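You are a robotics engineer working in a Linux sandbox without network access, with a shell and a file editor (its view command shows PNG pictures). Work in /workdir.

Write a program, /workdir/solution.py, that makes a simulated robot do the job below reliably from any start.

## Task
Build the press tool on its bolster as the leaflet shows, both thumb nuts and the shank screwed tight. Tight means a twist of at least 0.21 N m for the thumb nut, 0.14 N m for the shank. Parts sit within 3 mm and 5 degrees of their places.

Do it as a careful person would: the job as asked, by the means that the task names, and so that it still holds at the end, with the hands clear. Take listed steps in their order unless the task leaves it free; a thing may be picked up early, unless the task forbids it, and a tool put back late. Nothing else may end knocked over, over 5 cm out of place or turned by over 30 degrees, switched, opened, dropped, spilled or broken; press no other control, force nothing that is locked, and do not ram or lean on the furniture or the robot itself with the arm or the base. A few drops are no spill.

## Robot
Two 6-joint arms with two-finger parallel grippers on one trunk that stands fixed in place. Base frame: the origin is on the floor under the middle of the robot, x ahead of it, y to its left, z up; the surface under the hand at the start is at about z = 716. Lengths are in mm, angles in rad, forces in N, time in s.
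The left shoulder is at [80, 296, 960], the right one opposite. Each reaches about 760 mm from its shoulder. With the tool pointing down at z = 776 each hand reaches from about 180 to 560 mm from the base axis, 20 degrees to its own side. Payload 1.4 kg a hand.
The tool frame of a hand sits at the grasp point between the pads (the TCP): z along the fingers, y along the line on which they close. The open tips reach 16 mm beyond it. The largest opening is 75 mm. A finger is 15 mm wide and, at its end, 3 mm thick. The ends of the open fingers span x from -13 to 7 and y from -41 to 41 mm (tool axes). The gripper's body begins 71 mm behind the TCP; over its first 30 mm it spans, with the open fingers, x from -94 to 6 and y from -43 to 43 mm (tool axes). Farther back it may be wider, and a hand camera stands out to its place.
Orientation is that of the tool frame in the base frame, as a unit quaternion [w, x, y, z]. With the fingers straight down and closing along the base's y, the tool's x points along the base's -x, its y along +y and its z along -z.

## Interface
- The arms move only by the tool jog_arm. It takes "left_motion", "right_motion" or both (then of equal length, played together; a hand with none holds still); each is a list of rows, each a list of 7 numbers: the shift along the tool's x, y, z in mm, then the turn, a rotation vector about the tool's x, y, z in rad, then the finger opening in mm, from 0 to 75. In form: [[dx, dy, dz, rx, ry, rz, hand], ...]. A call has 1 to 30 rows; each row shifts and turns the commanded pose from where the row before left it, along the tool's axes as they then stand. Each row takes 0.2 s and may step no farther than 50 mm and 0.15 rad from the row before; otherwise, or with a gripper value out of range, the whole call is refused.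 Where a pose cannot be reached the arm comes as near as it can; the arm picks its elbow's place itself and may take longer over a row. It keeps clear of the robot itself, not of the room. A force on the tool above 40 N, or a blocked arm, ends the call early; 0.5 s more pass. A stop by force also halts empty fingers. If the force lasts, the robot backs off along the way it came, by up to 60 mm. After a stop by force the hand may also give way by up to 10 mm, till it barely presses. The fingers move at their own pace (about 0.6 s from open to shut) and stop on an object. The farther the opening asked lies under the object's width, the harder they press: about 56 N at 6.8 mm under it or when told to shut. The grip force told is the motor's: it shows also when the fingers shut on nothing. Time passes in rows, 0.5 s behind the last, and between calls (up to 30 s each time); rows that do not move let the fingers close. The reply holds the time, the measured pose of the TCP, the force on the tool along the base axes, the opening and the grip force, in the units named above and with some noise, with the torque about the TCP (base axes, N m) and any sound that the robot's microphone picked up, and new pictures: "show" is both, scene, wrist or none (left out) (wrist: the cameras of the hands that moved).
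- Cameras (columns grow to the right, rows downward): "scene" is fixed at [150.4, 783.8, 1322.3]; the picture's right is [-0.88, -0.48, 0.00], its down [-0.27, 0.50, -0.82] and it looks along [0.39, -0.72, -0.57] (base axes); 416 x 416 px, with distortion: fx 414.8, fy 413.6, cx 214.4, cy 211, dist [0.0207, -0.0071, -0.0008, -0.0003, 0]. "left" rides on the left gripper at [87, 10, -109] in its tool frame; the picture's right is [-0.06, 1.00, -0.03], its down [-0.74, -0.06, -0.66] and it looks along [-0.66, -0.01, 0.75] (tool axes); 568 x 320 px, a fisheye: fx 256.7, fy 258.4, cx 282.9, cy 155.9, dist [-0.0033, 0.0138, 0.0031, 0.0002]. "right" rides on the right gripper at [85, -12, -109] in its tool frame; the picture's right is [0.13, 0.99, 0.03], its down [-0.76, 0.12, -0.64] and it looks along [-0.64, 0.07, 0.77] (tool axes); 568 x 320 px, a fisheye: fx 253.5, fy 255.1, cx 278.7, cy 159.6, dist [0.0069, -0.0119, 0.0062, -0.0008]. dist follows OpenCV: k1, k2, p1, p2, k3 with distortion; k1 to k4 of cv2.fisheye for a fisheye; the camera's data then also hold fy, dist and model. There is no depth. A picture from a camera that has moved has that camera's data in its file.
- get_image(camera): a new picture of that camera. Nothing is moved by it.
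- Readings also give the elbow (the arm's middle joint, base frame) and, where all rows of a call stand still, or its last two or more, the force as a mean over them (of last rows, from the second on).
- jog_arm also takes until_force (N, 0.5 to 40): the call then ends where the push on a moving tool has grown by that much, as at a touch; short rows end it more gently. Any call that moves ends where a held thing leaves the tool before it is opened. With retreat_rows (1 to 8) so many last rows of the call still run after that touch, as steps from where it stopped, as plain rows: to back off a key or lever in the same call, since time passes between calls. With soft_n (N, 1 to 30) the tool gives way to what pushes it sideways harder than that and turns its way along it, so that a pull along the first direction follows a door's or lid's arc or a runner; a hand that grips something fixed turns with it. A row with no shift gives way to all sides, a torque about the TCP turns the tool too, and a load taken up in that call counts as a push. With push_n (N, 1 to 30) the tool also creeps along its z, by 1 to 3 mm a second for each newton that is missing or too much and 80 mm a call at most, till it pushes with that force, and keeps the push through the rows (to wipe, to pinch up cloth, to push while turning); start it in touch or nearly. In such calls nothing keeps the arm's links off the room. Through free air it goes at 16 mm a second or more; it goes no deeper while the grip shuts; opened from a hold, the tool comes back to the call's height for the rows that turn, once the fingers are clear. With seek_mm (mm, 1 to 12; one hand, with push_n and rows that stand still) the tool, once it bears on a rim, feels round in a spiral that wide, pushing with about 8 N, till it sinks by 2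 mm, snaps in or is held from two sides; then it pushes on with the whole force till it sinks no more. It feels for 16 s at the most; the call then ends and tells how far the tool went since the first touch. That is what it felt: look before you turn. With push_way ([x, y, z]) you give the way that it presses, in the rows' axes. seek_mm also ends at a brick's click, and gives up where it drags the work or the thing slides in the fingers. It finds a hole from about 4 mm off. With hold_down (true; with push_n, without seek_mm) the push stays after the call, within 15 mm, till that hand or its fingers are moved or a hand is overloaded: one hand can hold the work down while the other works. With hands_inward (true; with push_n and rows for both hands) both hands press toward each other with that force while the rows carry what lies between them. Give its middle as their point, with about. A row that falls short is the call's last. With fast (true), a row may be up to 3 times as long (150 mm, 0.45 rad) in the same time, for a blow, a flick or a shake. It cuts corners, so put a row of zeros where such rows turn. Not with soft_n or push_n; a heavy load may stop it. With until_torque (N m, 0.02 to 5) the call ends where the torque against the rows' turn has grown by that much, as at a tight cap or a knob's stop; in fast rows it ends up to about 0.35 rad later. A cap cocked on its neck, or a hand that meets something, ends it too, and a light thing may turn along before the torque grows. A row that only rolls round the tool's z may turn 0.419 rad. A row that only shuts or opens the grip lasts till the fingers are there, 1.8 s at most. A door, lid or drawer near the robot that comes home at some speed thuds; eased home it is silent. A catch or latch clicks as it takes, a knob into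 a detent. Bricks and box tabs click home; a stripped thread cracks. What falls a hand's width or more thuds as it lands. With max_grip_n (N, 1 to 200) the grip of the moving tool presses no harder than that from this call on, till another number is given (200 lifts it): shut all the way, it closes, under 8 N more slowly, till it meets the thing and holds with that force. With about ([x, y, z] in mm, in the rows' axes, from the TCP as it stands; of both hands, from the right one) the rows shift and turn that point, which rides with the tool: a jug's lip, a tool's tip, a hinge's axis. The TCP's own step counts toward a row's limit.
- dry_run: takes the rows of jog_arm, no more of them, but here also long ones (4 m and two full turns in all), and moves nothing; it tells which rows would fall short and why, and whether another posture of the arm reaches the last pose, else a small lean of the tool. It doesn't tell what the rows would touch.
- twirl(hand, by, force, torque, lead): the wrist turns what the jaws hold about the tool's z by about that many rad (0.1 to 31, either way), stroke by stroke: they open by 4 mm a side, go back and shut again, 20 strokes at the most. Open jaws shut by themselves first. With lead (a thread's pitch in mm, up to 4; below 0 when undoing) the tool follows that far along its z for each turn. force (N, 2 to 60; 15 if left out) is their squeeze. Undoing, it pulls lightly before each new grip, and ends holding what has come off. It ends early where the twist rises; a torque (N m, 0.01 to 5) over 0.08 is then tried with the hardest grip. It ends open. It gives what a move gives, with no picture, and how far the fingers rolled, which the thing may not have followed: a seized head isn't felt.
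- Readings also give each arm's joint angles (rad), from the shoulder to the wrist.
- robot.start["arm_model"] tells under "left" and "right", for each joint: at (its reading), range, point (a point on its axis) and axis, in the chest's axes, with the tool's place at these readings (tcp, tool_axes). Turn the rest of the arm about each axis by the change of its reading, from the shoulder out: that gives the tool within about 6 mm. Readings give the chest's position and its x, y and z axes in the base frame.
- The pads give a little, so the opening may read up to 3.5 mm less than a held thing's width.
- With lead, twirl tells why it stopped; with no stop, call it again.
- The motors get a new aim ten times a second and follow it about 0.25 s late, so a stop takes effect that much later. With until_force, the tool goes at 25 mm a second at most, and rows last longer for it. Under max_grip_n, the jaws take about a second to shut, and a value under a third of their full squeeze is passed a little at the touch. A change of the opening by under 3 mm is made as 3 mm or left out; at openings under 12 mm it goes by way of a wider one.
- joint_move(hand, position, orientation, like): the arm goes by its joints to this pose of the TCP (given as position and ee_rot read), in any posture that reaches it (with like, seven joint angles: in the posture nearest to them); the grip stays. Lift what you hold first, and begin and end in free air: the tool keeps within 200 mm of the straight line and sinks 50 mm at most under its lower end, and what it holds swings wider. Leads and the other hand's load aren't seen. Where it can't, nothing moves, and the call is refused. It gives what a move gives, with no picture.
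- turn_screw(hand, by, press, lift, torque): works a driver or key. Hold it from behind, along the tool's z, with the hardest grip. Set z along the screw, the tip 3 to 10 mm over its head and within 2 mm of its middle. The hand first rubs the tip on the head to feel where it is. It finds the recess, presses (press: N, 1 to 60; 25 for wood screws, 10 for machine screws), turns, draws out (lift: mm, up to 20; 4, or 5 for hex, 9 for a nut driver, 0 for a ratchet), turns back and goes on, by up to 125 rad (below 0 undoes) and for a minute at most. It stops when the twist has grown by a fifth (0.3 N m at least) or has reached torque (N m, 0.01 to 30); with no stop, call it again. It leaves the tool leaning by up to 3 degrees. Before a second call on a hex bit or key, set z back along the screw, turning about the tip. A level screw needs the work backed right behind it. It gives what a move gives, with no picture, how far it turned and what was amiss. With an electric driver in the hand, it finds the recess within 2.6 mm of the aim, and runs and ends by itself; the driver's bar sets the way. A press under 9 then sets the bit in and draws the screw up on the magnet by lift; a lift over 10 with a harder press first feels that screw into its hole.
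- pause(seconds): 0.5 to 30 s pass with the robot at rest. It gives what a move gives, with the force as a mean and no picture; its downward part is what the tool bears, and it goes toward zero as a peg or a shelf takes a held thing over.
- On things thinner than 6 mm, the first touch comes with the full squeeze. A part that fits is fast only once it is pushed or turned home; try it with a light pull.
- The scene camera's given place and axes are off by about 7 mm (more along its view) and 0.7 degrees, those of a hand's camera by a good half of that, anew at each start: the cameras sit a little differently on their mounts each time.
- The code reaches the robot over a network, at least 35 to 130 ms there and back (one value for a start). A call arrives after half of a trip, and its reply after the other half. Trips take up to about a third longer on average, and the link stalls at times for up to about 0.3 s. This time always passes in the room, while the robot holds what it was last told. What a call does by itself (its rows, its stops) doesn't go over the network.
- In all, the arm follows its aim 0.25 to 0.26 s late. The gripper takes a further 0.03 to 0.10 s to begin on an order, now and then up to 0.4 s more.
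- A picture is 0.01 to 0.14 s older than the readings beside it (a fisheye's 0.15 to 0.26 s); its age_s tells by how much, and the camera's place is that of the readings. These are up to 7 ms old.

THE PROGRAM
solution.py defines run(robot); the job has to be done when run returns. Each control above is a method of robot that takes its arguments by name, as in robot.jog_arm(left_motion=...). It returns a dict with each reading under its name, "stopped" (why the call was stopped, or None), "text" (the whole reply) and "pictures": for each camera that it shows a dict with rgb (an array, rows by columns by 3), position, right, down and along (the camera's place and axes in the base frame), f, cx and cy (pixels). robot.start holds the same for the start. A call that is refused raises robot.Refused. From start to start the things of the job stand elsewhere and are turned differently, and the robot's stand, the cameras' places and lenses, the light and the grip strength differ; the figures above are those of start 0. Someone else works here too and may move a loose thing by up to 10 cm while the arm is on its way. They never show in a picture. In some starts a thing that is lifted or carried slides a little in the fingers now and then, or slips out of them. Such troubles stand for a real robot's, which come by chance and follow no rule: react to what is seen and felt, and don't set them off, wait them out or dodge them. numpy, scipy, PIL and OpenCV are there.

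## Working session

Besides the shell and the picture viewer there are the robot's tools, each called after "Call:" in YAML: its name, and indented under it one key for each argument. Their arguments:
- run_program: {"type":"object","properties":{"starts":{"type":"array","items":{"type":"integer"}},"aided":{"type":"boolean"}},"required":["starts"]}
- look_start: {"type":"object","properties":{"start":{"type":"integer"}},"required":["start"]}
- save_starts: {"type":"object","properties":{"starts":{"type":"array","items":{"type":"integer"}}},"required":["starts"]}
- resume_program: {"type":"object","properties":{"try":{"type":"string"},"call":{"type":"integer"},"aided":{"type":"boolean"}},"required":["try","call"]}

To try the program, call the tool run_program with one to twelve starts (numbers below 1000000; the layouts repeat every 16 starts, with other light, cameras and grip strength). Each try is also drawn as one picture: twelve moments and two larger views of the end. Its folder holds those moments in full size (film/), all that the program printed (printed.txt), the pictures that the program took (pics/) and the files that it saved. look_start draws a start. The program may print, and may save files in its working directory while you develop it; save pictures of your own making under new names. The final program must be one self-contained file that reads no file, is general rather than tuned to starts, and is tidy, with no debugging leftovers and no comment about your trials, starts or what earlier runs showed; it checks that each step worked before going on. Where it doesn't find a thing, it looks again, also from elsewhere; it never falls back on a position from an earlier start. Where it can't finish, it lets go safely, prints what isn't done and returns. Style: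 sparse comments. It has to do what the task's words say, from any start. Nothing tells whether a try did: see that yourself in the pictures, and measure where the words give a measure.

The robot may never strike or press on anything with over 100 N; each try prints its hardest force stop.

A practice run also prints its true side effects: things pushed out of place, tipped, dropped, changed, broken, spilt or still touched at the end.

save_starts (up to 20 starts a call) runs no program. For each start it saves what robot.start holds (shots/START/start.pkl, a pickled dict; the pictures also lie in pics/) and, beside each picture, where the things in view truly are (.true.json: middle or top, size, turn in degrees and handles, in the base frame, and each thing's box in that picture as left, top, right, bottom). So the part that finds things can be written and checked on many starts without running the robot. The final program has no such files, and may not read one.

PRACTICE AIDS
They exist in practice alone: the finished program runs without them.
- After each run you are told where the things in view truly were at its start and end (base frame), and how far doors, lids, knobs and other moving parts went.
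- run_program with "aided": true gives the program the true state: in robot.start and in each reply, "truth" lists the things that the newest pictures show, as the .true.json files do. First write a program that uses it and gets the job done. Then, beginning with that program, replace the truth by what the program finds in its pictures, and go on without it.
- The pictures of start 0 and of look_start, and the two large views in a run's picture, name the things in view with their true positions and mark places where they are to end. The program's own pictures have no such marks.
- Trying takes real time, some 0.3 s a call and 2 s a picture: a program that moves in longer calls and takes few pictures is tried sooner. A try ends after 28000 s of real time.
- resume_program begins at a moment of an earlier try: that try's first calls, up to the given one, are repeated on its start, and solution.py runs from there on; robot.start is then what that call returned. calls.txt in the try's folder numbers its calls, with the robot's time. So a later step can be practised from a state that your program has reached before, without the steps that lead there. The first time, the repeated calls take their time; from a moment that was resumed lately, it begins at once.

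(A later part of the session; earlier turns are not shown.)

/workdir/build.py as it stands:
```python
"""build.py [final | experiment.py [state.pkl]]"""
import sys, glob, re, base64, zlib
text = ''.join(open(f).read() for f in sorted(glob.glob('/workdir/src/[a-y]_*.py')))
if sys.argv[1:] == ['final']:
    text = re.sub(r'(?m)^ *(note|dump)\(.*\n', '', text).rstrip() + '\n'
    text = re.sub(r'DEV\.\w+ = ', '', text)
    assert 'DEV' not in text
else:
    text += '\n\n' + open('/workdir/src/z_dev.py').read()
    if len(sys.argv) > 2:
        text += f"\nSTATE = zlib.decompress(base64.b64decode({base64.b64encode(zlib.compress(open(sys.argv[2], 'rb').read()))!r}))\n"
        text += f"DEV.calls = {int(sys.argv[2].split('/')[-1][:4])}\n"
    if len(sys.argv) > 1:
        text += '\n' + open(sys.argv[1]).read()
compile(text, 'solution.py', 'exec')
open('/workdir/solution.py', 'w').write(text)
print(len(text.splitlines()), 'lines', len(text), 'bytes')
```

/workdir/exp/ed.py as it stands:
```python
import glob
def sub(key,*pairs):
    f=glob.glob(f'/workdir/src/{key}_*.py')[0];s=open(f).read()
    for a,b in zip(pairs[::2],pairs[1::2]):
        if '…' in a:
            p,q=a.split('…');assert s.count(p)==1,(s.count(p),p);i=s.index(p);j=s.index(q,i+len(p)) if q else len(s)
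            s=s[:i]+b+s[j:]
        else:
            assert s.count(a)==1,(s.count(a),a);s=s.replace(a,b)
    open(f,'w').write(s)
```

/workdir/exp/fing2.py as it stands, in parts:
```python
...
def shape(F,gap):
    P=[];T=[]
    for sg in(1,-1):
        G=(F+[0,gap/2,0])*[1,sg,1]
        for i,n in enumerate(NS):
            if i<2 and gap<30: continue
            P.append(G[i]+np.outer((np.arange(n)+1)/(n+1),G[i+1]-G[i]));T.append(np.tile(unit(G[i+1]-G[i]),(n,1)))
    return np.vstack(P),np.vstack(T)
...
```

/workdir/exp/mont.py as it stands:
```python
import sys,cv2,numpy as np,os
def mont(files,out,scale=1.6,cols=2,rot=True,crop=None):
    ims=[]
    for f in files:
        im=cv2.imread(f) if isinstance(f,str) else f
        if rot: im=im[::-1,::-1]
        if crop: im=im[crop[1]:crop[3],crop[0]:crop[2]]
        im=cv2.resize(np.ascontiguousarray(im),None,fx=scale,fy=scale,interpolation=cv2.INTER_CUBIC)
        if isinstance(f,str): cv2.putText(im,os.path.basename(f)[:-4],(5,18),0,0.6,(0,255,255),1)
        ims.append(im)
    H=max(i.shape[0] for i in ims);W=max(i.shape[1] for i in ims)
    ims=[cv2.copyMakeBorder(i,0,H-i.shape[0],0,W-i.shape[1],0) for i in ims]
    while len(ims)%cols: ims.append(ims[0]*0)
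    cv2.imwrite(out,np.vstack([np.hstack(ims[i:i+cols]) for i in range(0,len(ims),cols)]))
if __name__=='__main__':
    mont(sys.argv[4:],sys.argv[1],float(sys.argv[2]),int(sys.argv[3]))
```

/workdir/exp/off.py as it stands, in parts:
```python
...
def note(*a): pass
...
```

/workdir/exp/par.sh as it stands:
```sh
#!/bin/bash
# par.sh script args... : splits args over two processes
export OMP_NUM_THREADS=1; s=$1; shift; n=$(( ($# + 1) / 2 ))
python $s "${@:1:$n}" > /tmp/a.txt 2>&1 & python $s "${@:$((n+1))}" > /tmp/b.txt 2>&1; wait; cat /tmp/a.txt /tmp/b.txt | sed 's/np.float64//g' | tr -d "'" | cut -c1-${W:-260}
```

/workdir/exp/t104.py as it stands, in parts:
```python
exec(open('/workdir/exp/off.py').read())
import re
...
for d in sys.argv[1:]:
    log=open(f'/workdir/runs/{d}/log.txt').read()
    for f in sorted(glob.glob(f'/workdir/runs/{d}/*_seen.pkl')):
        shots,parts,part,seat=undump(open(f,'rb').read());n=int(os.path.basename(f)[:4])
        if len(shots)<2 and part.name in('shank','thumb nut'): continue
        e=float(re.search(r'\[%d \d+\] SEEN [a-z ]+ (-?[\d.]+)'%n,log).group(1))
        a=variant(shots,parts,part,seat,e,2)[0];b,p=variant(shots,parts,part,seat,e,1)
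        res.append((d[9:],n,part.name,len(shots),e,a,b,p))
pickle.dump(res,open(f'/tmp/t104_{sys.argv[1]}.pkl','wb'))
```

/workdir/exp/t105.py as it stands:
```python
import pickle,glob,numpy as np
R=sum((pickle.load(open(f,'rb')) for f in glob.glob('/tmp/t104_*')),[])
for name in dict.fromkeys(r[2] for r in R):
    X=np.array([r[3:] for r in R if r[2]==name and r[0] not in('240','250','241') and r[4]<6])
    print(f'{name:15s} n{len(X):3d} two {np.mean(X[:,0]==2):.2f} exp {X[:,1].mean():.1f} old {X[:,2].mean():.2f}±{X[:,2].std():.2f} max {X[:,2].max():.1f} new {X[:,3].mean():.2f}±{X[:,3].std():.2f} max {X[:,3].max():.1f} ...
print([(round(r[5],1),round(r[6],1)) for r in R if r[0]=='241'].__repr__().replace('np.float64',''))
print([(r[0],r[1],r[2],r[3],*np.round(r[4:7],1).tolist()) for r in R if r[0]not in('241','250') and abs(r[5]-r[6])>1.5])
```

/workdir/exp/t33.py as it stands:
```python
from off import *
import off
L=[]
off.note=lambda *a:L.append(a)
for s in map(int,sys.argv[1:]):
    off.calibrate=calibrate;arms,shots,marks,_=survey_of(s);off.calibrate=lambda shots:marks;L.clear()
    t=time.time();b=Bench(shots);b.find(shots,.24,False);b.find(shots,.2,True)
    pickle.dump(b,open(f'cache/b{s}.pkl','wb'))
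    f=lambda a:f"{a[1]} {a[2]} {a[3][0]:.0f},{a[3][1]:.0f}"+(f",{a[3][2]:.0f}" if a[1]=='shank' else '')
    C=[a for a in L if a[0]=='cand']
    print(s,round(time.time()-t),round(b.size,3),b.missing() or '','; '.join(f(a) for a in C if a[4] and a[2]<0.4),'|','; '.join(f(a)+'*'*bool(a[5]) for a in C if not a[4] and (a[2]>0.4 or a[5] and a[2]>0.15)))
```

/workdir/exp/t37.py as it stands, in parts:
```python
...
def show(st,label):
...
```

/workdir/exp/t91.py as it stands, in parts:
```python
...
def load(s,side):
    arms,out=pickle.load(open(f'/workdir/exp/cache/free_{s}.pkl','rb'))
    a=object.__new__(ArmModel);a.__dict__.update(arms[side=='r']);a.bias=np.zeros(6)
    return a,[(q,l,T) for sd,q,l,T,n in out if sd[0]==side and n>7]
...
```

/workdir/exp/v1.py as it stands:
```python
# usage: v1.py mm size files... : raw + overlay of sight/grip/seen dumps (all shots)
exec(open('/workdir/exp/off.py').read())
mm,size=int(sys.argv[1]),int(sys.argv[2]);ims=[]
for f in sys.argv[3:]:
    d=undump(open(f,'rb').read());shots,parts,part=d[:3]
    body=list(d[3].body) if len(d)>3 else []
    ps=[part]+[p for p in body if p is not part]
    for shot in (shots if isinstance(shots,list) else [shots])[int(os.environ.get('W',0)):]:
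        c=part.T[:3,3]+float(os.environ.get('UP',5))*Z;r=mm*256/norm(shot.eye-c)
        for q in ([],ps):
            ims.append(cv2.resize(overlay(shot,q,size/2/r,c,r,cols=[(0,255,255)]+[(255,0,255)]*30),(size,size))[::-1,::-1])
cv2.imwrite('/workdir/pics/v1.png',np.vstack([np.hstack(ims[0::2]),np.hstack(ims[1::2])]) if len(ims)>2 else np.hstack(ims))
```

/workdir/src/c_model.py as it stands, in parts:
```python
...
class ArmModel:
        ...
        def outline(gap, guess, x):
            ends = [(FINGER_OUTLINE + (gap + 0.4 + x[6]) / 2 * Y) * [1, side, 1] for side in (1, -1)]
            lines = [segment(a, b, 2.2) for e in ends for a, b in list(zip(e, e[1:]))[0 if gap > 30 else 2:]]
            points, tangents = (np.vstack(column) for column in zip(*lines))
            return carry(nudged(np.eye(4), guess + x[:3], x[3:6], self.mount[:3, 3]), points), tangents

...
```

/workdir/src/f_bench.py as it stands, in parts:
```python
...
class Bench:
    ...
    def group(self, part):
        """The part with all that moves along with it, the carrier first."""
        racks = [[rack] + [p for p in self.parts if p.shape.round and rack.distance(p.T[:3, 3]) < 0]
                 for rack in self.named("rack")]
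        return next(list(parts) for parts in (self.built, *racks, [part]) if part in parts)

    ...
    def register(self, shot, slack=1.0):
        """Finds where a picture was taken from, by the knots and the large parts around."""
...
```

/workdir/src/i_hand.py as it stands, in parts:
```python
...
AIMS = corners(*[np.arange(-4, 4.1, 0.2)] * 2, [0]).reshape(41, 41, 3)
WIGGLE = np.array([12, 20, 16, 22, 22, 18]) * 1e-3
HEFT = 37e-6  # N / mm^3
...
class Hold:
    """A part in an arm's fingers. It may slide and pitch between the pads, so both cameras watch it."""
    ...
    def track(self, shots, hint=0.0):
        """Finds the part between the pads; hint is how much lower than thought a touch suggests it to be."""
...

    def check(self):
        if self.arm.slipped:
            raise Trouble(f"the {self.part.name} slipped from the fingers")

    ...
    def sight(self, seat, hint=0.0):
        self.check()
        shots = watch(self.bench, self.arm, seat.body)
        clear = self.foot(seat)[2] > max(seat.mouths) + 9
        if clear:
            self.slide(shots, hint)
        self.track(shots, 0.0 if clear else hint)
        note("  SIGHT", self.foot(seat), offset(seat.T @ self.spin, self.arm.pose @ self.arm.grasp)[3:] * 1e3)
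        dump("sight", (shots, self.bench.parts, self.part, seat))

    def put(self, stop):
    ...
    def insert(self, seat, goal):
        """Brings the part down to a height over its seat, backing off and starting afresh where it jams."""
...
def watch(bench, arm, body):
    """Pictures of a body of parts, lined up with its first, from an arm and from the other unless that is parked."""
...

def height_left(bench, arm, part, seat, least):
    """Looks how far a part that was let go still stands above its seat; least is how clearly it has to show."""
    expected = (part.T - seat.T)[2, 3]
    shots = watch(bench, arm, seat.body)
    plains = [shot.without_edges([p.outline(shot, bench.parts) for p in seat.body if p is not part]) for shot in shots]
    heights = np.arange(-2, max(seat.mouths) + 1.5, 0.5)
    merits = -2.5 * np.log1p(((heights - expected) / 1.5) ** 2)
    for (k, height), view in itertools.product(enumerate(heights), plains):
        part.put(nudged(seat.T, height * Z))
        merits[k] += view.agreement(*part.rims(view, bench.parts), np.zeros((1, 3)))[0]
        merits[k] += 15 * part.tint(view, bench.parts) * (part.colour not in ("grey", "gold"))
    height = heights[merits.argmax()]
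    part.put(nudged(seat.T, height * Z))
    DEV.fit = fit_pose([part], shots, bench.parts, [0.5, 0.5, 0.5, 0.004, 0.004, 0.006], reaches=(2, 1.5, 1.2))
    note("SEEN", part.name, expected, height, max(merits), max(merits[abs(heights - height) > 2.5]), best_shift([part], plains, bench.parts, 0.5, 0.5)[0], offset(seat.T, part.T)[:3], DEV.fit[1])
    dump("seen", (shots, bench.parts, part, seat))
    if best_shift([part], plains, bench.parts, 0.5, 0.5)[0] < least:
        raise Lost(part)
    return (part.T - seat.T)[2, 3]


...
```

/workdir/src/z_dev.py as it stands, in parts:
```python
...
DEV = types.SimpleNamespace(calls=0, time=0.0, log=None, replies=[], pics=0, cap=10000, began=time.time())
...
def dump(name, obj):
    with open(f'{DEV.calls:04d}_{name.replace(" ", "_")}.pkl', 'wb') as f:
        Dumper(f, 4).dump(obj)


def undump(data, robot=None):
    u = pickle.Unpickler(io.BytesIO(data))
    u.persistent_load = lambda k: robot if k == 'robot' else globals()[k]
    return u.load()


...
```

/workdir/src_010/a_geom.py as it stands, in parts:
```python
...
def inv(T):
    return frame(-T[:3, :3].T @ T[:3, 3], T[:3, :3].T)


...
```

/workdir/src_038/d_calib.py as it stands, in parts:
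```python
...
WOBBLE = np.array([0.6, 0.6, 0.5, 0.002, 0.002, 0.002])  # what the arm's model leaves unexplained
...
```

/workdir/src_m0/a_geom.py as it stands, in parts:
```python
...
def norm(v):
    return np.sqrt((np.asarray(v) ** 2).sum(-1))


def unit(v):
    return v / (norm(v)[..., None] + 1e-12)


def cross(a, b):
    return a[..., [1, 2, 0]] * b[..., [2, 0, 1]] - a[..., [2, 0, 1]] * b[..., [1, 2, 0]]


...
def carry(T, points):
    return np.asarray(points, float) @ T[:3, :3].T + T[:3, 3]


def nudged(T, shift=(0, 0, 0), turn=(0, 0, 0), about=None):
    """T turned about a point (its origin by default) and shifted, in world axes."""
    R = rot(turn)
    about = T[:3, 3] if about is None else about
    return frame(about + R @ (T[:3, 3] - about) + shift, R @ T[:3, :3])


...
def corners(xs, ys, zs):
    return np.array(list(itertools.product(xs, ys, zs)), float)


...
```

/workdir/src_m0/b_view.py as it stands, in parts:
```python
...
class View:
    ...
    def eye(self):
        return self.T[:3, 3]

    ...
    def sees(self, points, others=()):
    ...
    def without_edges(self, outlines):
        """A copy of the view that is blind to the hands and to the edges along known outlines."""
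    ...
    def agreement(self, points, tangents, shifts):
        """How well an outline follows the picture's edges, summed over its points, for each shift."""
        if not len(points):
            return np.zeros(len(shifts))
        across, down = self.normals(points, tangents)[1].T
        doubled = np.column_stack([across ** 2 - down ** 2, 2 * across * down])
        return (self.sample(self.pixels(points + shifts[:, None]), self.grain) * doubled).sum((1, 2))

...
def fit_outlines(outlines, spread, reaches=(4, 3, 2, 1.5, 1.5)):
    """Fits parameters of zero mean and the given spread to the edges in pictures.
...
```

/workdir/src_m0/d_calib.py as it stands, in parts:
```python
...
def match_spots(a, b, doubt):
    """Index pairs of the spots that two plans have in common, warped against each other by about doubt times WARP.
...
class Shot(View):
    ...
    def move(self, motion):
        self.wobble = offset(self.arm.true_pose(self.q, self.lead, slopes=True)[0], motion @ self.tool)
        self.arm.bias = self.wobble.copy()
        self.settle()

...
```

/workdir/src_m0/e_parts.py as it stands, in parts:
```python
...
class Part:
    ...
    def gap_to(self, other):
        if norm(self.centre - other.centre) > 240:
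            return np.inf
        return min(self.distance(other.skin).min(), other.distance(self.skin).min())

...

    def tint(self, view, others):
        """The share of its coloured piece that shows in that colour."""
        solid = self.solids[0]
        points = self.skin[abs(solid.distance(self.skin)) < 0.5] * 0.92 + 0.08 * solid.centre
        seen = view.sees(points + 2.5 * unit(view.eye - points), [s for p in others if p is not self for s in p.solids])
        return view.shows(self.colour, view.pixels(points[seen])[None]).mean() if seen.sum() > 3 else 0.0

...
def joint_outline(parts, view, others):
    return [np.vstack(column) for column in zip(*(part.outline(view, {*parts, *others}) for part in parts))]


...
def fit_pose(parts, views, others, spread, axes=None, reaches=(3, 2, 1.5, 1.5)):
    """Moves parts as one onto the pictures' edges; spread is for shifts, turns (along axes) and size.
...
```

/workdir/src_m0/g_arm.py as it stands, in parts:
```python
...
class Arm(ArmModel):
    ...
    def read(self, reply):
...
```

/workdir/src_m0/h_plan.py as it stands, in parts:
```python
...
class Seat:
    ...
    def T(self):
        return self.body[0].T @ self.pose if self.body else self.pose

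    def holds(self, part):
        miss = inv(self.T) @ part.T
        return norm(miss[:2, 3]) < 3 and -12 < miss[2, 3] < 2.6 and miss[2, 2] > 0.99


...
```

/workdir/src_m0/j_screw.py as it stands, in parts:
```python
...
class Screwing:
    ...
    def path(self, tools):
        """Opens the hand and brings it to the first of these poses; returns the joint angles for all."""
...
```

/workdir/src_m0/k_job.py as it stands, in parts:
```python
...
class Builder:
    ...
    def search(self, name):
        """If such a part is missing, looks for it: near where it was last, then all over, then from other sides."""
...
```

```bash
cd /workdir/exp; grep -n "def segment" -A6 ../src/a_geom.py; cat > t106.py <<'EOF'
exec(open('/workdir/exp/off.py').read())
import re
PLAY=corners(*[np.arange(-2.5,2.6,0.5)]*2,[0])
res=[]
for d in sys.argv[1:]:
    log=open(f'/workdir/runs/{d}/log.txt').read()
    for f in sorted(glob.glob(f'/workdir/runs/{d}/*_seen.pkl')):
        n=int(os.path.basename(f)[:4]);m=re.search(r'\[%d \d+\] SEEN (dowel|pillar|spring) (-?[\d.]+)'%n,log)
        if not m: continue
        shots,parts,part,seat=undump(open(f,'rb').read());e=float(m.group(2))
        plains = [shot.without_edges([p.outline(shot, parts) for p in seat.body if p is not part]) for shot in shots]
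        heights = np.arange(-2, 12.1, 0.5);M=np.zeros((4,len(heights),len(PLAY)))
        for (k, height), view in itertools.product(enumerate(heights), plains):
            part.put(nudged(seat.T, height * Z))
            rims=part.rims(view, parts)
            M[0,k] += view.agreement(*rims, PLAY)
            aside=np.outer([-1,1],unit(cross(Z,view.eye-part.centre)))
            M[1,k] -= max(0,view.agreement(*rims, aside*(part.shape.width+2)).min())
            top=part.T[:3,3]+part.shape.rounds[0,4]*Z
            for sign in (1,-1):
                pts=(top+aside*part.shape.width/2-sign*np.arange(1.5,5)[:,None,None]*Z).reshape(-1,3)
                pts=pts[view.sees(pts)]
                M[2,k]+=sign*view.agreement(pts,np.tile(Z,(len(pts),1)),PLAY).clip(0)
            M[3,k] += 15 * part.tint(view, parts) * (part.colour not in ("grey", "gold"))
        res.append((d[9:],n,part.name,len(shots),e,M))
pickle.dump(res,open(f'/tmp/t106_{sys.argv[1]}.pkl','wb'))
EOF
rm -f /tmp/t106_*; time ./par.sh t106.py $(ls -d ../runs/03[458]_start*/ | xargs -n1 basename); cat > t107.py <<'EOF'
import pickle,glob,numpy as np,itertools
R=sum((pickle.load(open(f,'rb')) for f in glob.glob('/tmp/t106_*')),[])
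R=[r for r in R if r[4]<3 and r[0] not in('250','240','219')]
s=np.arange(-2.5,2.6,0.5);P=np.array(list(itertools.product(s,s)));p2=(P**2).sum(1);H=np.arange(-2,12.1,.5)
for w1,w2,pl,pr in [(0,0,99,2.5),(1,0,99,2.5),(1,0,.8,2.5),(0,1,.8,2.5),(1,1,.8,2.5),(1,1,99,2.5),(1,2,.8,2.5),(0,2,.8,2.5),(1,1,.8,4),(1,1,2,2.5),(0,1.5,.8,4),(0,1.5,99,4)]:
    o=[]
    for name in('dowel','pillar','spring','241'):
        h=np.array([H[(r[5][0]+w1*r[5][1]+w2*r[5][2]+r[5][3]-pl*p2-pr*np.log1p(((H[:,None]-r[4])/1.5)**2)).max(1).argmax()] for r in R if (r[0]=='241' if name=='241' else r[2]==name and r[0]!='241')])
        o.append(f'{name} {h.mean():.2f}±{h.std():.2f} >2:{(h>2).sum()}/{len(h)}')
    print(w1,w2,pl,pr,*o,sep='  ')
EOF
python t107.py
```

```text
92:def segment(a, b, step):
93-    """Points along a line, and its direction at each."""
94-    a, b = np.array(a, float), np.array(b, float)
95-    n = max(1, int(round(norm(b - a) / step)))
96-    return a + np.outer((np.arange(n) + 0.5) / n, b - a), np.tile(unit(b - a), (n, 1))
97-
98-
Traceback (most recent call last):
  File "/workdir/exp/t106.py", line 6, in <module>
    log=open(f/workdir/runs/{d}/log.txt).read()
        ~~~~^^^^^^^^^^^^^^^^^^^^^^^^^^^^^^
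FileNotFoundError: [Errno 2] No such file or directory: /workdir/runs/034_start214/log.txt
0  0  99  2.5  dowel 0.54±0.57 >2:1/26  pillar 0.61±0.63 >2:1/27  spring 0.42±0.84 >2:0/26  241 3.71±0.56 >2:12/12
1  0  99  2.5  dowel 0.54±0.55 >2:1/26  pillar 0.67±0.78 >2:1/27  spring 0.48±0.85 >2:0/26  241 3.04±2.23 >2:5/12
1  0  0.8  2.5  dowel 0.50±0.59 >2:1/26  pillar 0.83±1.05 >2:2/27  spring 0.44±0.89 >2:0/26  241 2.83±2.35 >2:4/12
0  1  0.8  2.5  dowel 0.35±0.55 >2:0/26  pillar 0.52±0.76 >2:1/27  spring 0.06±0.70 >2:0/26  241 3.75±0.92 >2:11/12
1  1  0.8  2.5  dowel 0.27±0.61 >2:0/26  pillar 0.52±0.79 >2:1/27  spring 0.04±0.77 >2:0/26  241 1.62±1.52 >2:1/12
1  1  99  2.5  dowel 0.40±0.60 >2:1/26  pillar 0.35±0.40 >2:0/27  spring 0.17±0.99 >2:0/26  241 2.42±1.98 >2:3/12
1  2  0.8  2.5  dowel 0.02±0.67 >2:0/26  pillar 0.20±0.50 >2:0/27  spring -0.25±0.76 >2:0/26  241 0.79±0.38 >2:0/12
0  2  0.8  2.5  dowel 0.08±0.67 >2:0/26  pillar 0.20±0.48 >2:0/27  spring -0.29±0.68 >2:0/26  241 3.00±1.47 >2:9/12
1  1  0.8  4  dowel 0.38±0.52 >2:0/26  pillar 0.35±0.36 >2:0/27  spring 0.27±0.67 >2:0/26  241 1.21±0.48 >2:0/12
1  1  2  2.5  dowel 0.33±0.55 >2:1/26  pillar 0.37±0.40 >2:0/27  spring 0.06±0.86 >2:0/26  241 1.67±1.49 >2:1/12
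0  1.5  0.8  4  dowel 0.29±0.52 >2:0/26  pillar 0.26±0.34 >2:0/27  spring 0.06±0.56 >2:0/26  241 2.62±1.28 >2:8/12
0  1.5  99  4  dowel 0.33±0.59 >2:0/26  pillar 0.30±0.37 >2:0/27  spring 0.19±0.77 >2:0/26  241 2.88±1.14 >2:9/12
real	0m27.430s
user	0m32.454s
sys	0m1.399s
```

```bash
cd /workdir/exp; cat > e84.py <<'EOF'
from ed import sub
sub('e','''    def tint(self, view, others):''','''    def ending(self, view, others, shifts):
        """For a plain round part: how clearly its sides stop at its top, and its top at its sides, for each shift."""
        if len(self.solids) > 1 or not self.shape.round:
            return 0.0
        aside = np.outer([-1, 1], unit(cross(Z, view.eye - self.centre))) * self.shape.width
        merits = -max(0, view.agreement(*self.rims(view, others), aside + 2 * unit(aside)).min())
        for sign in (1, -1):
            middles = carry(self.T, np.outer(self.shape.height - sign * np.arange(1.5, 5), Z))
            points = (middles[:, None] + aside / 2).reshape(-1, 3)
            points = points[view.sees(points)]
            merits = merits + 2 * sign * view.agreement(points, Z, shifts).clip(0)
        return merits

    def tint(self, view, others):''')
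sub('i','''WIGGLE =''','''PLAY = corners(*[np.arange(-2.5, 2.6, 0.5)] * 2, [0])
WIGGLE =''',
'''def height_left(bench, arm, part, seat, least):…    note("SEEN"''','''def height_left(bench, arm, part, seat, least):
    """Looks how far a part that was let go still stands above its seat; least is how clearly it has to show."""
    expected = (part.T - seat.T)[2, 3]
    shots = watch(bench, arm, seat.body)
    plains = [shot.without_edges([p.outline(shot, bench.parts) for p in seat.body if p is not part]) for shot in shots]
    heights, play = np.arange(-2, max(seat.mouths) + 1.5, 0.5), PLAY if shots[1:] else np.zeros((1, 3))
    merits = -2.5 * np.log1p(((heights[:, None] - expected) / 1.5) ** 2) - 0.8 * norm(play) ** 2
    for (k, height), view in itertools.product(enumerate(heights), plains):
        part.put(nudged(seat.T, height * Z))
        merits[k] += view.agreement(*part.rims(view, bench.parts), play) + part.ending(view, bench.parts, play)
        merits[k] += 15 * part.tint(view, bench.parts) * (part.colour not in ("grey", "gold"))
    i, j = np.unravel_index(merits.argmax(), merits.shape)
    leans = len(shots) > 1 and not len(part.shape.bores)
    part.put(nudged(seat.T, heights[i] * Z + play[j] * (not leans), leans * cross(Z, play[j]) / part.shape.height))
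    DEV.fit = fit_pose([part], shots, bench.parts, [0.5] * 3 + [0.004 + 0.012 * leans] * 2 + [0.006], reaches=(2, 1.5, 1.2))
''','''expected, height, max(merits), max(merits[abs(heights - height) > 2.5]),''','''expected, heights[i], play[j, :2], merits.max(), merits[abs(heights - heights[i]) > 2.5].max(),''')
EOF
python e84.py; cat > t108.py <<'EOF'
exec(open('/workdir/exp/off.py').read())
import re,types
def dump(*a):pass
res=[]
for d in sys.argv[1:]:
    if not os.path.exists(f'/workdir/runs/{d}/log.txt'): continue
    log=open(f'/workdir/runs/{d}/log.txt').read()
    for f in sorted(glob.glob(f'/workdir/runs/{d}/*_seen.pkl')):
        shots,parts,part,seat=undump(open(f,'rb').read());n=int(os.path.basename(f)[:4])
        if len(shots)<2 and part.name in('shank','thumb nut'): continue
        e=float(re.search(r'\[%d \d+\] SEEN [a-z ]+ (-?[\d.]+)'%n,log).group(1))
        a=(part.T-seat.T)[2,3];part.put(nudged(seat.T,e*Z));watch=lambda *x:shots
        try: b=height_left(types.SimpleNamespace(parts=parts),None,part,seat,.14)
        except Lost: b=99
        m=inv(seat.T)@part.T
        res.append((d[9:],n,part.name,len(shots),e,a,b,norm(m[:2,3])))
        if not seat.holds(part) and e<3: print('not held',res[-1][:3],m[:3,3],m[2,2])
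pickle.dump(res,open(f'/tmp/t104_{sys.argv[1]}.pkl','wb'))
EOF
rm -f /tmp/t104_*; time ./par.sh t108.py $(ls -d ../runs/03[58]_start*/ | xargs -n1 basename); python t105.py
```

```text
not held (252, 887, bush) [-0.95  3.04 -2.32] 0.9999999569166542
dowel           n 34 two 1.00 exp 0.3 old 0.52±0.49 max 2.3 new -0.01±0.77 max 1.8 play 0.2
die plate       n 17 two 1.00 exp 0.1 old -0.02±0.07 max 0.1 new -0.01±0.08 max 0.2 play 0.4
spacer          n 34 two 1.00 exp 0.0 old -0.54±0.25 max 0.1 new -0.44±0.30 max 0.7 play 0.8
stripper plate  n 17 two 1.00 exp 0.1 old -0.05±0.06 max 0.1 new -0.04±0.06 max 0.1 play 0.4
pillar          n 35 two 1.00 exp 0.3 old 0.42±0.69 max 2.8 new 0.11±0.44 max 1.1 play 0.2
spring          n 34 two 1.00 exp 0.4 old 0.42±0.93 max 1.8 new 0.51±0.77 max 2.1 play 0.8
bush            n 35 two 1.00 exp 0.1 old -0.30±0.39 max 0.3 new 2.57±16.54 max 99.0 play 0.7
punch plate     n 17 two 1.00 exp 0.2 old 0.07±0.14 max 0.3 new 0.07±0.14 max 0.3 play 0.9
thin punch      n 34 two 1.00 exp 0.2 old 0.10±0.14 max 0.4 new 0.10±0.14 max 0.4 play 0.1
thick punch     n 17 two 1.00 exp 0.2 old 0.09±0.10 max 0.3 new 0.09±0.10 max 0.3 play 0.1
head plate      n 17 two 1.00 exp 0.2 old 0.09±0.09 max 0.3 new 0.09±0.08 max 0.3 play 0.5
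thumb nut       n 34 two 1.00 exp 0.2 old -0.36±0.76 max 1.2 new -0.24±0.76 max 1.3 play 0.3
shank           n 16 two 1.00 exp 0.2 old 0.23±0.62 max 1.1 new 0.30±0.70 max 1.6 play 0.2
[((2.7), (0.1)), ((3.4), (0.7)), ((3.9), (0.3)), ((4.2), (0.3)), ((3.8), (1.0)), ((3.6), (0.6)), ((4.0), (1.0)), ((4.2), (1.2)), ((4.3), (0.6)), ((3.8), (0.3)), ((4.2), (0.8)), ((4.6), (0.3))]
[('227', 579, 'spring', 2, 0.0, -1.9, 0.8), ('228', 175, 'dowel', 2, 0.0, 0.5, -1.1), ('228', 551, 'spring', 2, 0.0, -0.8, 1.2), ('230', 168, 'dowel', 2, 0.0, 1.0, -2.0), ('235', 505, 'spring', 2, 0.0, -0.5, 2.1), ('235', 558, 'spring', 2, 2.0, 0.4, -1.2), ('240', 167, 'dowel', 2, 0.0, -0.6, 1.0), ('240', 709, 'pillar', 2, 0.0, 1.6, -0.4), ('240', 824, 'spring', 2, 0.0, -1.2, 0.5), ('244', 166, 'dowel', 2, 1.0, 2.0, 0.3), ('244', 487, 'spring', 2, 0.0, -1.7, 0.1), ('245', 168, 'dowel', 2, 0.0, 0.5, -1.2), ('245', 541, 'pillar', 2, 0.0, 2.8, -0.1), ('246', 442, 'pillar', 2, 0.0, 2.2, -0.4), ('246', 540, 'spring', 2, 0.0, -0.5, 1.4), ('248', 543, 'spring', 2, 0.0, 0.6, -1.4), ('252', 887, 'bush', 2, 0.0, -1.7, 99.0)]
real	2m2.808s
user	3m39.360s
sys	0m3.014s
```

```bash
cd /workdir; grep -h "SEEN bush" runs/03[458]_*/log.txt | awk '{print $9}' | sort -n | tr '\n' ' '; echo; grep -E "SEEN bush|TROUBLE" runs/038_start252/log.txt | cut -c1-120; for n in spring spacer dowel pillar "thin punch" "thick punch" "thumb nut" shank "punch plate" "head plate" "die plate" "stripper plate"; do echo -n "$n: "; grep -h "SEEN $n" runs/03[58]_*/log.txt | sed "s/$n//" | awk '{print $8}' | sort -n | head -6| tr '\n' ' '; echo; done; cd exp; UP=12 python v1.py 36 380 ../runs/038_start252/0887_seen.pkl
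```

```text
0.06 0.32 0.34 0.35 0.37 0.37 0.37 0.38 0.38 0.40 0.40 0.40 0.40 0.40 0.41 0.41 0.41 0.42 0.42 0.42 0.42 0.43 0.43 0.43 0.43 0.43 0.43 0.44 0.44 0.44 0.44 0.44 0.44 0.44 0.44 0.44 0.44 0.44 0.44 0.45 0.45 0.45 0.46 0.46 0.46 0.46 0.47 0.47 0.47 0.48 0.48 0.50 0.50 
[245 384] TROUBLE the spacer is not where it was 
[544 814] TROUBLE the right arm was stopped: stopped in row 7 (right hand): the held thing left the tool; the commanded 
[688 1035] TROUBLE the left arm was stopped: stopped in row 6 (left hand): the held thing left the tool; the commanded p
[763 1145] SEEN bush 0.60 0.00 70.29 25.57 0.32 [-0.2  0.7  0.3] 0.67
[887 1317] SEEN bush 0.00 -2.00 7.49 -2.77 0.06 [-0.   0.3 -1.7] 0.42
[887 1317] TROUBLE the bush is not where it was 
[980 1456] SEEN bush 0.00 0.00 78.38 41.88 0.37 [-0.1  0.3 -0.1] 0.74
[1252 1867] TROUBLE the left arm was stopped: stopped in row 5 (left hand): the held thing left the tool; the commanded 
spring: 0.48 0.49 0.49 0.49 0.49 0.49 
spacer: 0.34 0.36 0.37 0.38 0.38 0.38 
dowel: 0.29 0.30 0.30 0.30 0.31 0.31 
pillar: 0.34 0.36 0.37 0.38 0.38 0.38 
thin punch: 0.25 0.45 0.47 0.48 0.48 0.49 
thick punch: 0.47 0.49 0.50 0.51 0.51 0.52 
thumb nut: 0.41 0.41 0.41 0.42 0.42 0.43 
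shank: 0.08 0.15 0.17 0.18 0.18 0.21 
punch plate: 0.56 0.58 0.58 0.59 0.60 0.60 
head plate: 0.56 0.62 0.64 0.64 0.64 0.65 
die plate: 0.46 0.48 0.51 0.51 0.52 0.52 
stripper plate: 0.60 0.61 0.61 0.62 0.63 0.65 
```

View /workdir/pics/v1.png

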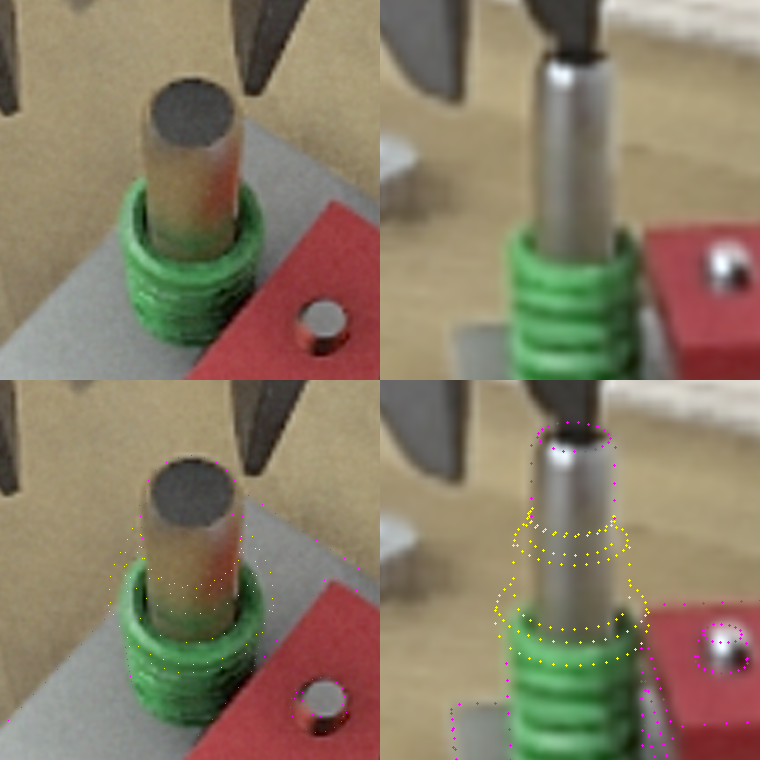

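```bash
cd /workdir/exp; cat > t109.py <<'EOF'
exec(open('/workdir/exp/off.py').read())
import re
S3=corners(*[np.arange(-8,8.1,1.)]*2,np.arange(-4,4.1,1.))
for d in sys.argv[1:]:
    out=[];n=0;one=0
    for f in sorted(glob.glob(f'/workdir/runs/{d}/*_sight.pkl')):
        shots,parts,part,seat=undump(open(f,'rb').read())
        if part.shape.round: continue
        n+=1
        if len(shots)<2: one+=1;continue
        w=shots[1];others=[p for p in parts if p is not part]
        v=w.without_edges([p.outline(w,parts) for p in others if p.gap_to(part)<40])
        P,t=part.outline(w,others);a=v.agreement(P,t,S3)/(len(P)+10)
        k=(a-0.012*norm(S3)).argmax();m0=a[len(a)//2]
        seen=sum(len(p.outline(shots[0],parts)[0]) for p in seat.body)
        if norm(S3[k])>1.5: out.append(f'{os.path.basename(f)[:4]}{part.name[:3]}:{norm(S3[k]):.0f}({m0:.2f}>{a[k]:.2f},{seen})')
    print(d[9:],n,one,len(out),*out[:8],flush=True)
EOF
time ./par.sh t109.py $(ls -d ../runs/03[58]_start*/ | xargs -n1 basename)
```

```text
224 69 0 32 0690pun:3(0.23>0.57,0) 0696pun:2(0.41>0.55,0) 0725pun:2(0.29>0.51,0) 0778pun:9(0.11>0.29,16) 0799pun:9(0.09>0.39,21) 0806pun:8(0.08>0.40,28) 0813pun:6(0.06>0.43,38) 0858pun:7(0.02>0.32,85)
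227 22 0 2 0374str:2(0.47>0.50,116) 0928hea:2(0.42>0.45,184)
228 80 0 7 0816pun:2(0.32>0.47,63) 0837pun:2(0.36>0.48,0) 0874pun:2(0.34>0.45,32) 0882pun:2(0.31>0.48,32) 0993pun:2(0.26>0.49,21) 1071pun:6(0.10>0.43,17) 1207pun:2(0.27>0.42,56)
230 22 0 0
231 22 0 1 0342str:2(0.34>0.45,140)
233 47 0 1 0783pun:2(0.26>0.44,36)
235 19 0 1 0680pun:2(0.44>0.53,70)
236 28 0 0
237 25 0 2 1246hea:2(0.26>0.35,152) 1257hea:2(0.32>0.39,173)
238 53 0 2 0829pun:2(0.50>0.53,64) 0862pun:2(0.50>0.52,93)
240 168 0 119 0223die:7(0.06>0.37,63) 0232die:9(-0.04>0.15,149) 0642str:4(0.21>0.43,89) 1042pun:2(0.47>0.56,0) 1048pun:3(0.31>0.50,0) 1066pun:2(0.36>0.52,0) 1077pun:4(0.16>0.45,39) 1082pun:3(0.26>0.45,0)
241 0 0 0
242 37 0 2 1460hea:2(0.33>0.46,254) 1467hea:2(0.32>0.49,260)
244 31 0 1 1045hea:2(0.49>0.52,187)
245 18 0 0
246 23 0 0
248 30 0 2 0354str:9(0.04>0.41,121) 1075hea:2(0.47>0.49,196)
250 0 0 0
252 26 0 1 1428hea:4(0.19>0.40,71)
255 30 0 1 0635pun:4(0.16>0.56,118)
real	1m20.006s
user	2m0.154s
sys	0m20.788s
```

```bash
cd /workdir/exp; cat > e85.py <<'EOF'
from ed import sub
sub('i','''WIGGLE =''','''STRAYS = corners(np.arange(-8, 8.1), np.arange(-8, 8.1), np.arange(-4, 4.1))
WIGGLE =''','''    def check(self):''','''    def steady(self, own, other, body):
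        """Corrects the hand's pose by where the other camera sees the part, as a plate blocks the view of its own."""
        def moved(points, way, x):
            return carry(np.linalg.matrix_power(nudged(np.eye(4), stray + x[:3], x[3:], part.centre), way), points)

        def outlines(x):
            return [(view, moved(points, way, x), tangents, partial(moved, points, way))
                    for view, (points, tangents), way in ((own, around, -1), (other, held, 1))]

        part, parts = self.part, self.bench.parts
        around, held = joint_outline(body, own, parts), part.outline(other, parts)
        merits = own.without_edges([part.outline(own, parts)]).agreement(*around, -STRAYS)
        merits += other.without_edges([joint_outline(body, other, parts)]).agreement(*held, STRAYS)
        stray = STRAYS[np.argmax(merits - (1 + 0.012 * len(held[0])) * norm(STRAYS))]
        stray = stray * (norm(stray) > 1.5)
        x, share = fit_outlines(outlines, 1.5 * WOBBLE, (2, 1.5, 1.2))
        note("  steady", stray, x * [1, 1, 1, 1e3, 1e3, 1e3], share, len(around[0]), len(held[0]))
        if share > 0.45:
            own.move(nudged(np.eye(4), stray + x[:3], x[3:], part.centre))
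            self.track([own, other])

    def check(self):''','''        self.track(shots, 0.0 if clear else hint)
''','''        self.track(shots, 0.0 if clear else hint)
        if shots[1:] and not self.part.shape.round:
            self.steady(*shots, seat.body)
''')
EOF
python e85.py; cat > t110.py <<'EOF'
exec(open('/workdir/exp/off.py').read())
import re,types
res=[];L=[]
def note(*a):L.append(a)
for d in sys.argv[1:]:
    for f in sorted(glob.glob(f'/workdir/runs/{d}/*_sight.pkl')):
        shots,parts,part,seat=undump(open(f,'rb').read())
        if part.shape.round or len(shots)<2: continue
        arm=shots[0].arm;h=Hold(types.SimpleNamespace(parts=parts),arm)
        def rel():
            m=inv(seat.T)@part.T;return [*m[:3,3],np.arctan(m[1,0]/m[0,0])*1e3]
        a=rel();L.clear();h.steady(*shots,seat.body)
        res.append((d[9:],int(os.path.basename(f)[:4]),part.name,a,rel(),max(seat.mouths),L[0][1:]))
pickle.dump(res,open(f'/tmp/t110_{sys.argv[1]}.pkl','wb'))
EOF
cat > t111.py <<'EOF'
import pickle,glob,numpy as np
np.set_printoptions(precision=2,suppress=True,linewidth=200)
R=sum((pickle.load(open(f,'rb')) for f in glob.glob('/tmp/t110_*')),[])
for name in dict.fromkeys(r[2] for r in R):
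  for bad in (0,1):
    X=[r for r in R if r[2]==name and (r[0] in('240','224'))==bad and r[3][2]<r[5]-2.2 and r[4][2]<r[5]-2.2]
    if not X: continue
    a=np.array([r[3] for r in X]);b=np.array([r[4] for r in X])
    print(f'{name:15s}',bad,len(X),'old',np.sqrt((a**2).mean(0))[[0,1,3]],'new',np.sqrt((b**2).mean(0))[[0,1,3]],'chg',np.sqrt(((a-b)**2).mean(0)),'share',np.percentile([r[6][2] for r in X],[0,50]))
EOF
rm -f /tmp/t110_*; time ./par.sh t110.py $(ls -d ../runs/03[58]_start*/ | xargs -n1 basename); python t111.py
```

```text
die plate       0 18 old [0.65 0.63 2.52] new [0.64 0.5  2.83] chg [0.16 0.46 0.37 0.96] share [0.59 0.91]
die plate       1 3 old [4.89 2.94 4.6 ] new [0.78 0.32 2.65] chg [4.73 3.03 4.08 3.81] share [0.8  0.83]
stripper plate  0 17 old [1.01 0.6  4.95] new [1.02 0.63 4.79] chg [0.13 0.12 0.12 1.3 ] share [0.56 0.87]
stripper plate  1 2 old [3.25 0.35 1.85] new [0.22 0.34 1.06] chg [3.04 0.11 0.06 1.13] share [0.8  0.84]
punch plate     0 169 old [1.39 1.84 2.98] new [1.42 1.88 2.97] chg [0.39 0.32 0.38 1.67] share [0.7  0.88]
punch plate     1 96 old [2.94 4.11 8.48] new [2.44 3.59 8.52] chg [2.07 3.74 1.36 3.65] share [0.23 0.81]
head plate      0 91 old [0.72 0.62 2.61] new [0.67 0.64 2.57] chg [0.26 0.05 0.14 0.77] share [0.55 0.82]
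head plate      1 7 old [0.7  0.65 4.74] new [0.7  0.48 4.61] chg [0.22 0.88 0.23 1.41] share [0.71 0.75]
real	5m54.274s
user	9m59.407s
sys	0m50.190s
```

```bash
cd /workdir/exp; cat > e86.py <<'EOF'
from ed import sub
sub('i','''        if share > 0.45:
            own.move''','''        if share > 0.55 and (stray.any() or len(around[0]) < 100):
            own.move''',
'''            self.insert(seat, stop.lift)
''','''            self.insert(seat, stop.lift)
            seat.homings += stop.lift == 0
''')
sub('h','''        self.force, self.stir, self.cost = force, stir, cost
''','''        self.force, self.stir, self.cost, self.homings = force, stir, cost, 0
''','''        miss = inv(self.T) @ part.T
        return norm(miss[:2, 3]) < 3 and -12 < miss[2, 3] < 2.6 and miss[2, 2] > 0.99''','''        """Whether the part is home; the more often it was pressed there, the less a picture counts against that."""
        miss = inv(self.T) @ part.T
        return norm(miss[:2, 3]) < 4 and -12 < miss[2, 3] < np.clip(1.6 + self.homings, 2.6, 4.6) and miss[2, 2] > 0.99''')
sub('d','''    tree, pairs = cKDTree(marks), match_spots(shot.spots, marks, 0.3)
''','''    tree, pairs, expected = cKDTree(marks), match_spots(shot.spots, marks, 0.3), shot.wobble * (slack > 1)
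''','J.T @ miss - prior @ shot.wobble)','J.T @ miss + prior @ (expected - shot.wobble))')
EOF
python e86.py; cd ..; grep -E "SEEN (punch|thi|head)|TROUBLE" runs/038_start240/log.txt | sed -n 7,30p | cut -c1-130; cat src/g_arm.py | sed -n 95,199p
```

```text
[890 1280] TROUBLE the bush is not where it was 
[1230 1724] TROUBLE the punch plate does not go in 
[1440 1979] TROUBLE the punch plate does not go in 
[1699 2330] TROUBLE the punch plate does not go in 
[2185 2894] SEEN punch plate 0.00 0.00 225.00 61.15 0.56 [0.1 1.7 0.1] 0.77
[2239 2968] SEEN thin punch 0.47 0.00 43.98 18.72 0.56 [ 0.3 -0.2  0. ] 0.89
[2292 3040] SEEN thin punch 0.00 0.00 31.98 8.28 0.48 [-0.  -0.1  0. ] 0.90
[2332 3099] SEEN thick punch 0.00 0.00 52.60 23.35 0.51 [ 0.2 -0.3 -0.1] 0.85
[2444 3243] SEEN head plate 0.00 0.00 180.25 65.36 0.65 [ 0.6  0.3 -0. ] 0.90
[2997 4093] TROUBLE the shank does not take the thread 
[3118 4325] TROUBLE the shank is not where it was 
            self.command, self.synced = command, True
        except self.robot.Refused:
            note("!! refused", sys.exc_info()[1])
            self.ease()

    def lead_terms(self, q, way):
        weight, load = self.weight(q), 1e3 * self.load * self.chain(q)[1][2] / STIFFNESS
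        return 1e-3 * np.array([way, way * abs(weight), weight, load, (1 + way) / 2, (1 - way) / 2]).T

    def lead(self, q, way):
        """How far ahead to command joints that go this way (-1 to 1)."""
        return (self.habit * self.lead_terms(q, way)).sum(1)

    def learn(self, way, goal):
        """Kalman update of the leads from how far the joints came to rest from their goal."""
        terms = self.lead_terms(goal, way) * ((way != 0) | (abs(goal - self.q) > 2.5 * SCATTER))[:, None]
        spread = np.einsum("jab,jb->ja", self.habit_cov, terms)
        gain = spread / ((spread * terms).sum(1) + SCATTER ** 2)[:, None]
        self.habit += gain * (goal - self.q).clip(-5 * SCATTER, 5 * SCATTER)[:, None]
        self.habit_cov -= gain[:, :, None] * spread[:, None]
        self.habit_cov[:, 4:, 4:] += 0.03 * LEAD_SPREAD[:, 4:, None] ** 2 * np.eye(2)

    def follow(self, path, rest=0, **options):
        commands = []
        for a, b in zip([self.q, *path], path):
            self.way = np.clip(self.way + (b - a) / 0.002, -1, 1)
            commands.append(b + self.lead(b, self.way))
        if norm(path[-1] - self.q) > 0.3:
            self.habit[:, 4:] = self.habit_cov[:, 4:] = self.habit_cov[:, :, 4:] = 0
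            self.habit_cov[:, 4:, 4:] = LEAD_SPREAD[:, 4:, None] ** 2 * np.eye(2)
        self.send(commands, rest, **options)

    def line(self, A, B, step):
        """Joint angles along the straight way from pose A to pose B."""
        move = offset(A, B)
        shares = np.linspace(0, 1, int(max(norm(move[:3]), 150 * norm(move[3:])) / step) + 2)[1:]
        return [self.solve(nudged(A, t * move[:3], t * move[3:])) for t in shares]

    def ease(self):
        self.send([self.q + self.lead(self.q, IDLE)])

    def trim(self, need):
        """Turns some joints by small angles, each with a run-up so that it slides to its goal."""
        moving, goal = need != 0, self.q + need
        back = APPROACH * np.minimum(APPROACH * need - RUN_UP, 0) * moving
        start = self.q + back
        commands = [start + self.lead(start, np.where(back, -APPROACH, IDLE))] * 2 * int(back.any())
        if back[1]:
            self.send(commands[:1])
            self.learn(np.sign(back), start)
            commands, goal[1] = [], max(goal[1], self.q[1])
        lead = self.lead(goal, np.where(moving, APPROACH, IDLE))
        commands += [0.3 * start + 0.7 * goal + lead] + [goal + lead] * 3
        self.way = np.where(moving, APPROACH, self.way)
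        self.send(commands + [goal + self.lead(goal, IDLE)])
        self.learn(APPROACH * moving, goal)
        note("    trim", (need * 1e3).round(), "left", ((goal - self.q) * 1e3).round())

    def reach(self, T, within, above=0.0, tries=6, turn=0.015):
        """Brings the tool to T, judged at the held part's foot; with above, to where a dip ends at T.

        The tolerance widens with the tries. Returns how far above or beside T something stops it, if anything does.
        """
        habit, gaps = (self.habit.copy(), self.habit_cov.copy()), [np.zeros(2)] * 2
        for attempt in range(2 * tries + 1):
            rates, weigh = self.rates(), np.diag(1 / np.array([*within, 0.018, 0.018, turn]))
            miss = offset(self.pose @ self.grasp, T @ self.grasp) + above * rates[:, 1] / rates[2, 1]
            gaps.append(np.array([-miss[2], norm(miss[:2])]))
            if any(np.min(gaps[-3:], 0) > np.maximum([1.25 * within[2] + 1.5, within[0] + 4], [0.6, 0.7] * gaps[-3])):
                self.habit, self.habit_cov = habit
                note("!! held up", np.array(gaps[2:])[:, 0], np.array(gaps[2:])[:, 1])
                return max(gaps[-1])
            if above:
                weigh[:2, 2] = -weigh[:2, :2] @ rates[:2, 1] / rates[2, 1]
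            miss, rates = weigh @ miss, weigh @ rates
            note("    reach", attempt, miss[:3] * within, miss[3:], norm(miss))
            if norm(miss) < max(1.25, 2.3 * attempt / tries) or attempt == 2 * tries:
                return 0.0
            choices = []
            for joints in np.array(list(itertools.product((0, 1), repeat=6)))[1:]:
                need = solve((rates * joints).T @ (rates * joints) + 50 * np.eye(6), (rates * joints).T @ miss)
                choices.append((norm(miss - rates @ need) ** 2 + ((rates * joints * SCATTER) ** 2).sum(), need * joints))
            self.trim(min(choices, key=lambda choice: choice[0])[1].clip(-0.12, 0.12))

    def dip(self, depth, force):
        """Lowers the tool by the shoulder alone, whose path friction cannot bend, and then presses."""
        rates, held = self.rates(), self.command.copy()
        shoulder = np.eye(6)[1]
        held[1] = (self.q + self.lead(self.q, APPROACH))[1]
        commands = [held - shoulder * d / rates[2, 1] for d in np.linspace(2, depth + 2, 2 + int(depth / 4))]
        self.send(commands + [commands[-1] - share * force * rates[2] / STIFFNESS for share in (0, 0.6, 1)])

    def grip(self, opening):
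        self.opening = min(opening, 75)
        self.send([], 1, max_grip_n=200)

    def picture(self):
        return self.robot.get_image(camera=self.side)["pictures"][self.side]

    def shoot(self):
        other, T = self.partner, self.partner.pose
        other_hand = [solid.at(T) for solid in other.hand(other.gap) + other.camera if not other.parked]
        return Shot(self.picture(), self, self.q, self.command - self.q, self.gap, other_hand)
```

```bash
cd /workdir/exp; export OMP_NUM_THREADS=1; ./par.sh t33.py 240 244; time ./par.sh t52.py 240 241 245 250 2>&1 | tail -12; cd ..; python build.py && python exp/lint.py | tail -5
```

```text
240 29 0.926   | head plate 0.41 330,-243*; thin punch 0.43 427,336; bush 0.23 306,27*; shank 0.16 441,695,11*
244 28 0.955   | spacer 0.25 494,484*
0 50 s len 163 lined 18 lookdiee2.4 lookspar2.8 lookspar2.7 strex2 lookthih3.1
1 56 s len 141 lined 10 lookdiee2.6 lookspar2.6 lookspar2.7 lookstre2.7 lookbush2.6 lookpune2.7 lookheae2.7 lookthut2.6
5 55 s len 157 lined 12 lookdiee3.3 lookspar2.9 lookspar2.7 lookstre3.3 lookpune2.7 lookheae2.7 lookthut2.5 lookthut2.6
10 49 s len 156 lined 14 lookdiee2.7 lookspar3.6 lookspar3.0 lookstre2.7 lookbush3.0 lookpune2.7 lookheae2.7 shakx2
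2546 lines 131533 bytes
reducer_override 2481 {'self'}
attrs {'persistent_load', '__setstate__'}
globals set()
methods ['persistent_id', 'reducer_override']
undefined set()
real	1m46.439s
user	3m28.461s
sys	0m0.214s
```

```bash
cd /workdir/exp; export OMP_NUM_THREADS=1; cat > /tmp/t.py <<'EOF'
exec(open('/workdir/exp/off.py').read())
note=print
def dump(*a):pass
shots,parts,part,seat=undump(open('/workdir/runs/038_start245/1546_seen.pkl','rb').read())
b=object.__new__(Bench);b.parts=parts;b.built=sorted(seat.body,key=lambda p:p.name!='bolster')
b.marks=undump(open(glob.glob('/workdir/runs/038_start245/*_survey.pkl')[0],'rb').read())[0].bench.marks
look=lambda bench,arm,slack:bench.register(shots[0],slack)
part.put(nudged(seat.T,3*Z))
print(height_left(b,shots[0].arm,part,seat,.12))
EOF
python /tmp/t.py; cd ..; cp -r src src_039; python build.py
```

```text
2546 lines 131533 bytesTraceback (most recent call last):
  File "/tmp/t.py", line 9, in <module>
    print(height_left(b,shots[0].arm,part,seat,.12))
          ~~~~~~~~~~~^^^^^^^^^^^^^^^^^^^^^^^^^^^^^^
  File "/workdir/src/i_hand.py", line 246, in height_left
    shots = watch(bench, arm, seat.body)
  File "/workdir/src/i_hand.py", line 227, in watch
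    shots = [look(bench, viewer, 1.5) for viewer in [arm] + [arm.partner] * (not arm.partner.parked)]
             ~~~~^^^^^^^^^^^^^^^^^^^^
  File "/tmp/t.py", line 7, in <lambda>
    look=lambda bench,arm,slack:bench.register(shots[0],slack)
                                ~~~~~~~~~~~~~~^^^^^^^^^^^^^^^^
  File "/workdir/src/f_bench.py", line 170, in register
    count = locate(shot, self.marks, slack)
  File "/workdir/src/d_calib.py", line 160, in locate
    prior = inv(shot.slopes @ arm.error_cov @ shot.slopes.T + own)
                ~~~~~~~~~~~~^~~~~~~~~~~~~~~
ValueError: matmul: Input operand 1 has a mismatch in its core dimension 0, with gufunc signature (n?,k),(k,m?)->(n?,m?) (size 54 is different from 48)
```

```bash
cd /workdir/exp; export OMP_NUM_THREADS=1; sed -i 's/^b=object/shots[0].settle();b=object/' /tmp/t.py; python /tmp/t.py
```

```text
  look 6 [-1.4   0.29 -0.65 -1.   -8.97 -1.17]
  align 6 [ 0.22 -0.43  0.02 -0.19  0.63  1.62] 0.8143316
  align 20 [-0.18 -0.3  -0.21 -1.71  3.31 -1.29] 0.5578905
  base [-2.  4.] [-0.37  0.22  0.1  -0.32 -0.27  1.04] 0.97628224
  align 1 [ 0.01 -0.03  0.08 -0.26 -0.2   0.06] 0.98683155
SEEN shank 3.0 1.5 [0. 0.] 32.79514114748774 12.45270067886747 0.5427385010785775 [-0.07 -0.11  1.53] 0.8146168
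1.5281938865019384
```

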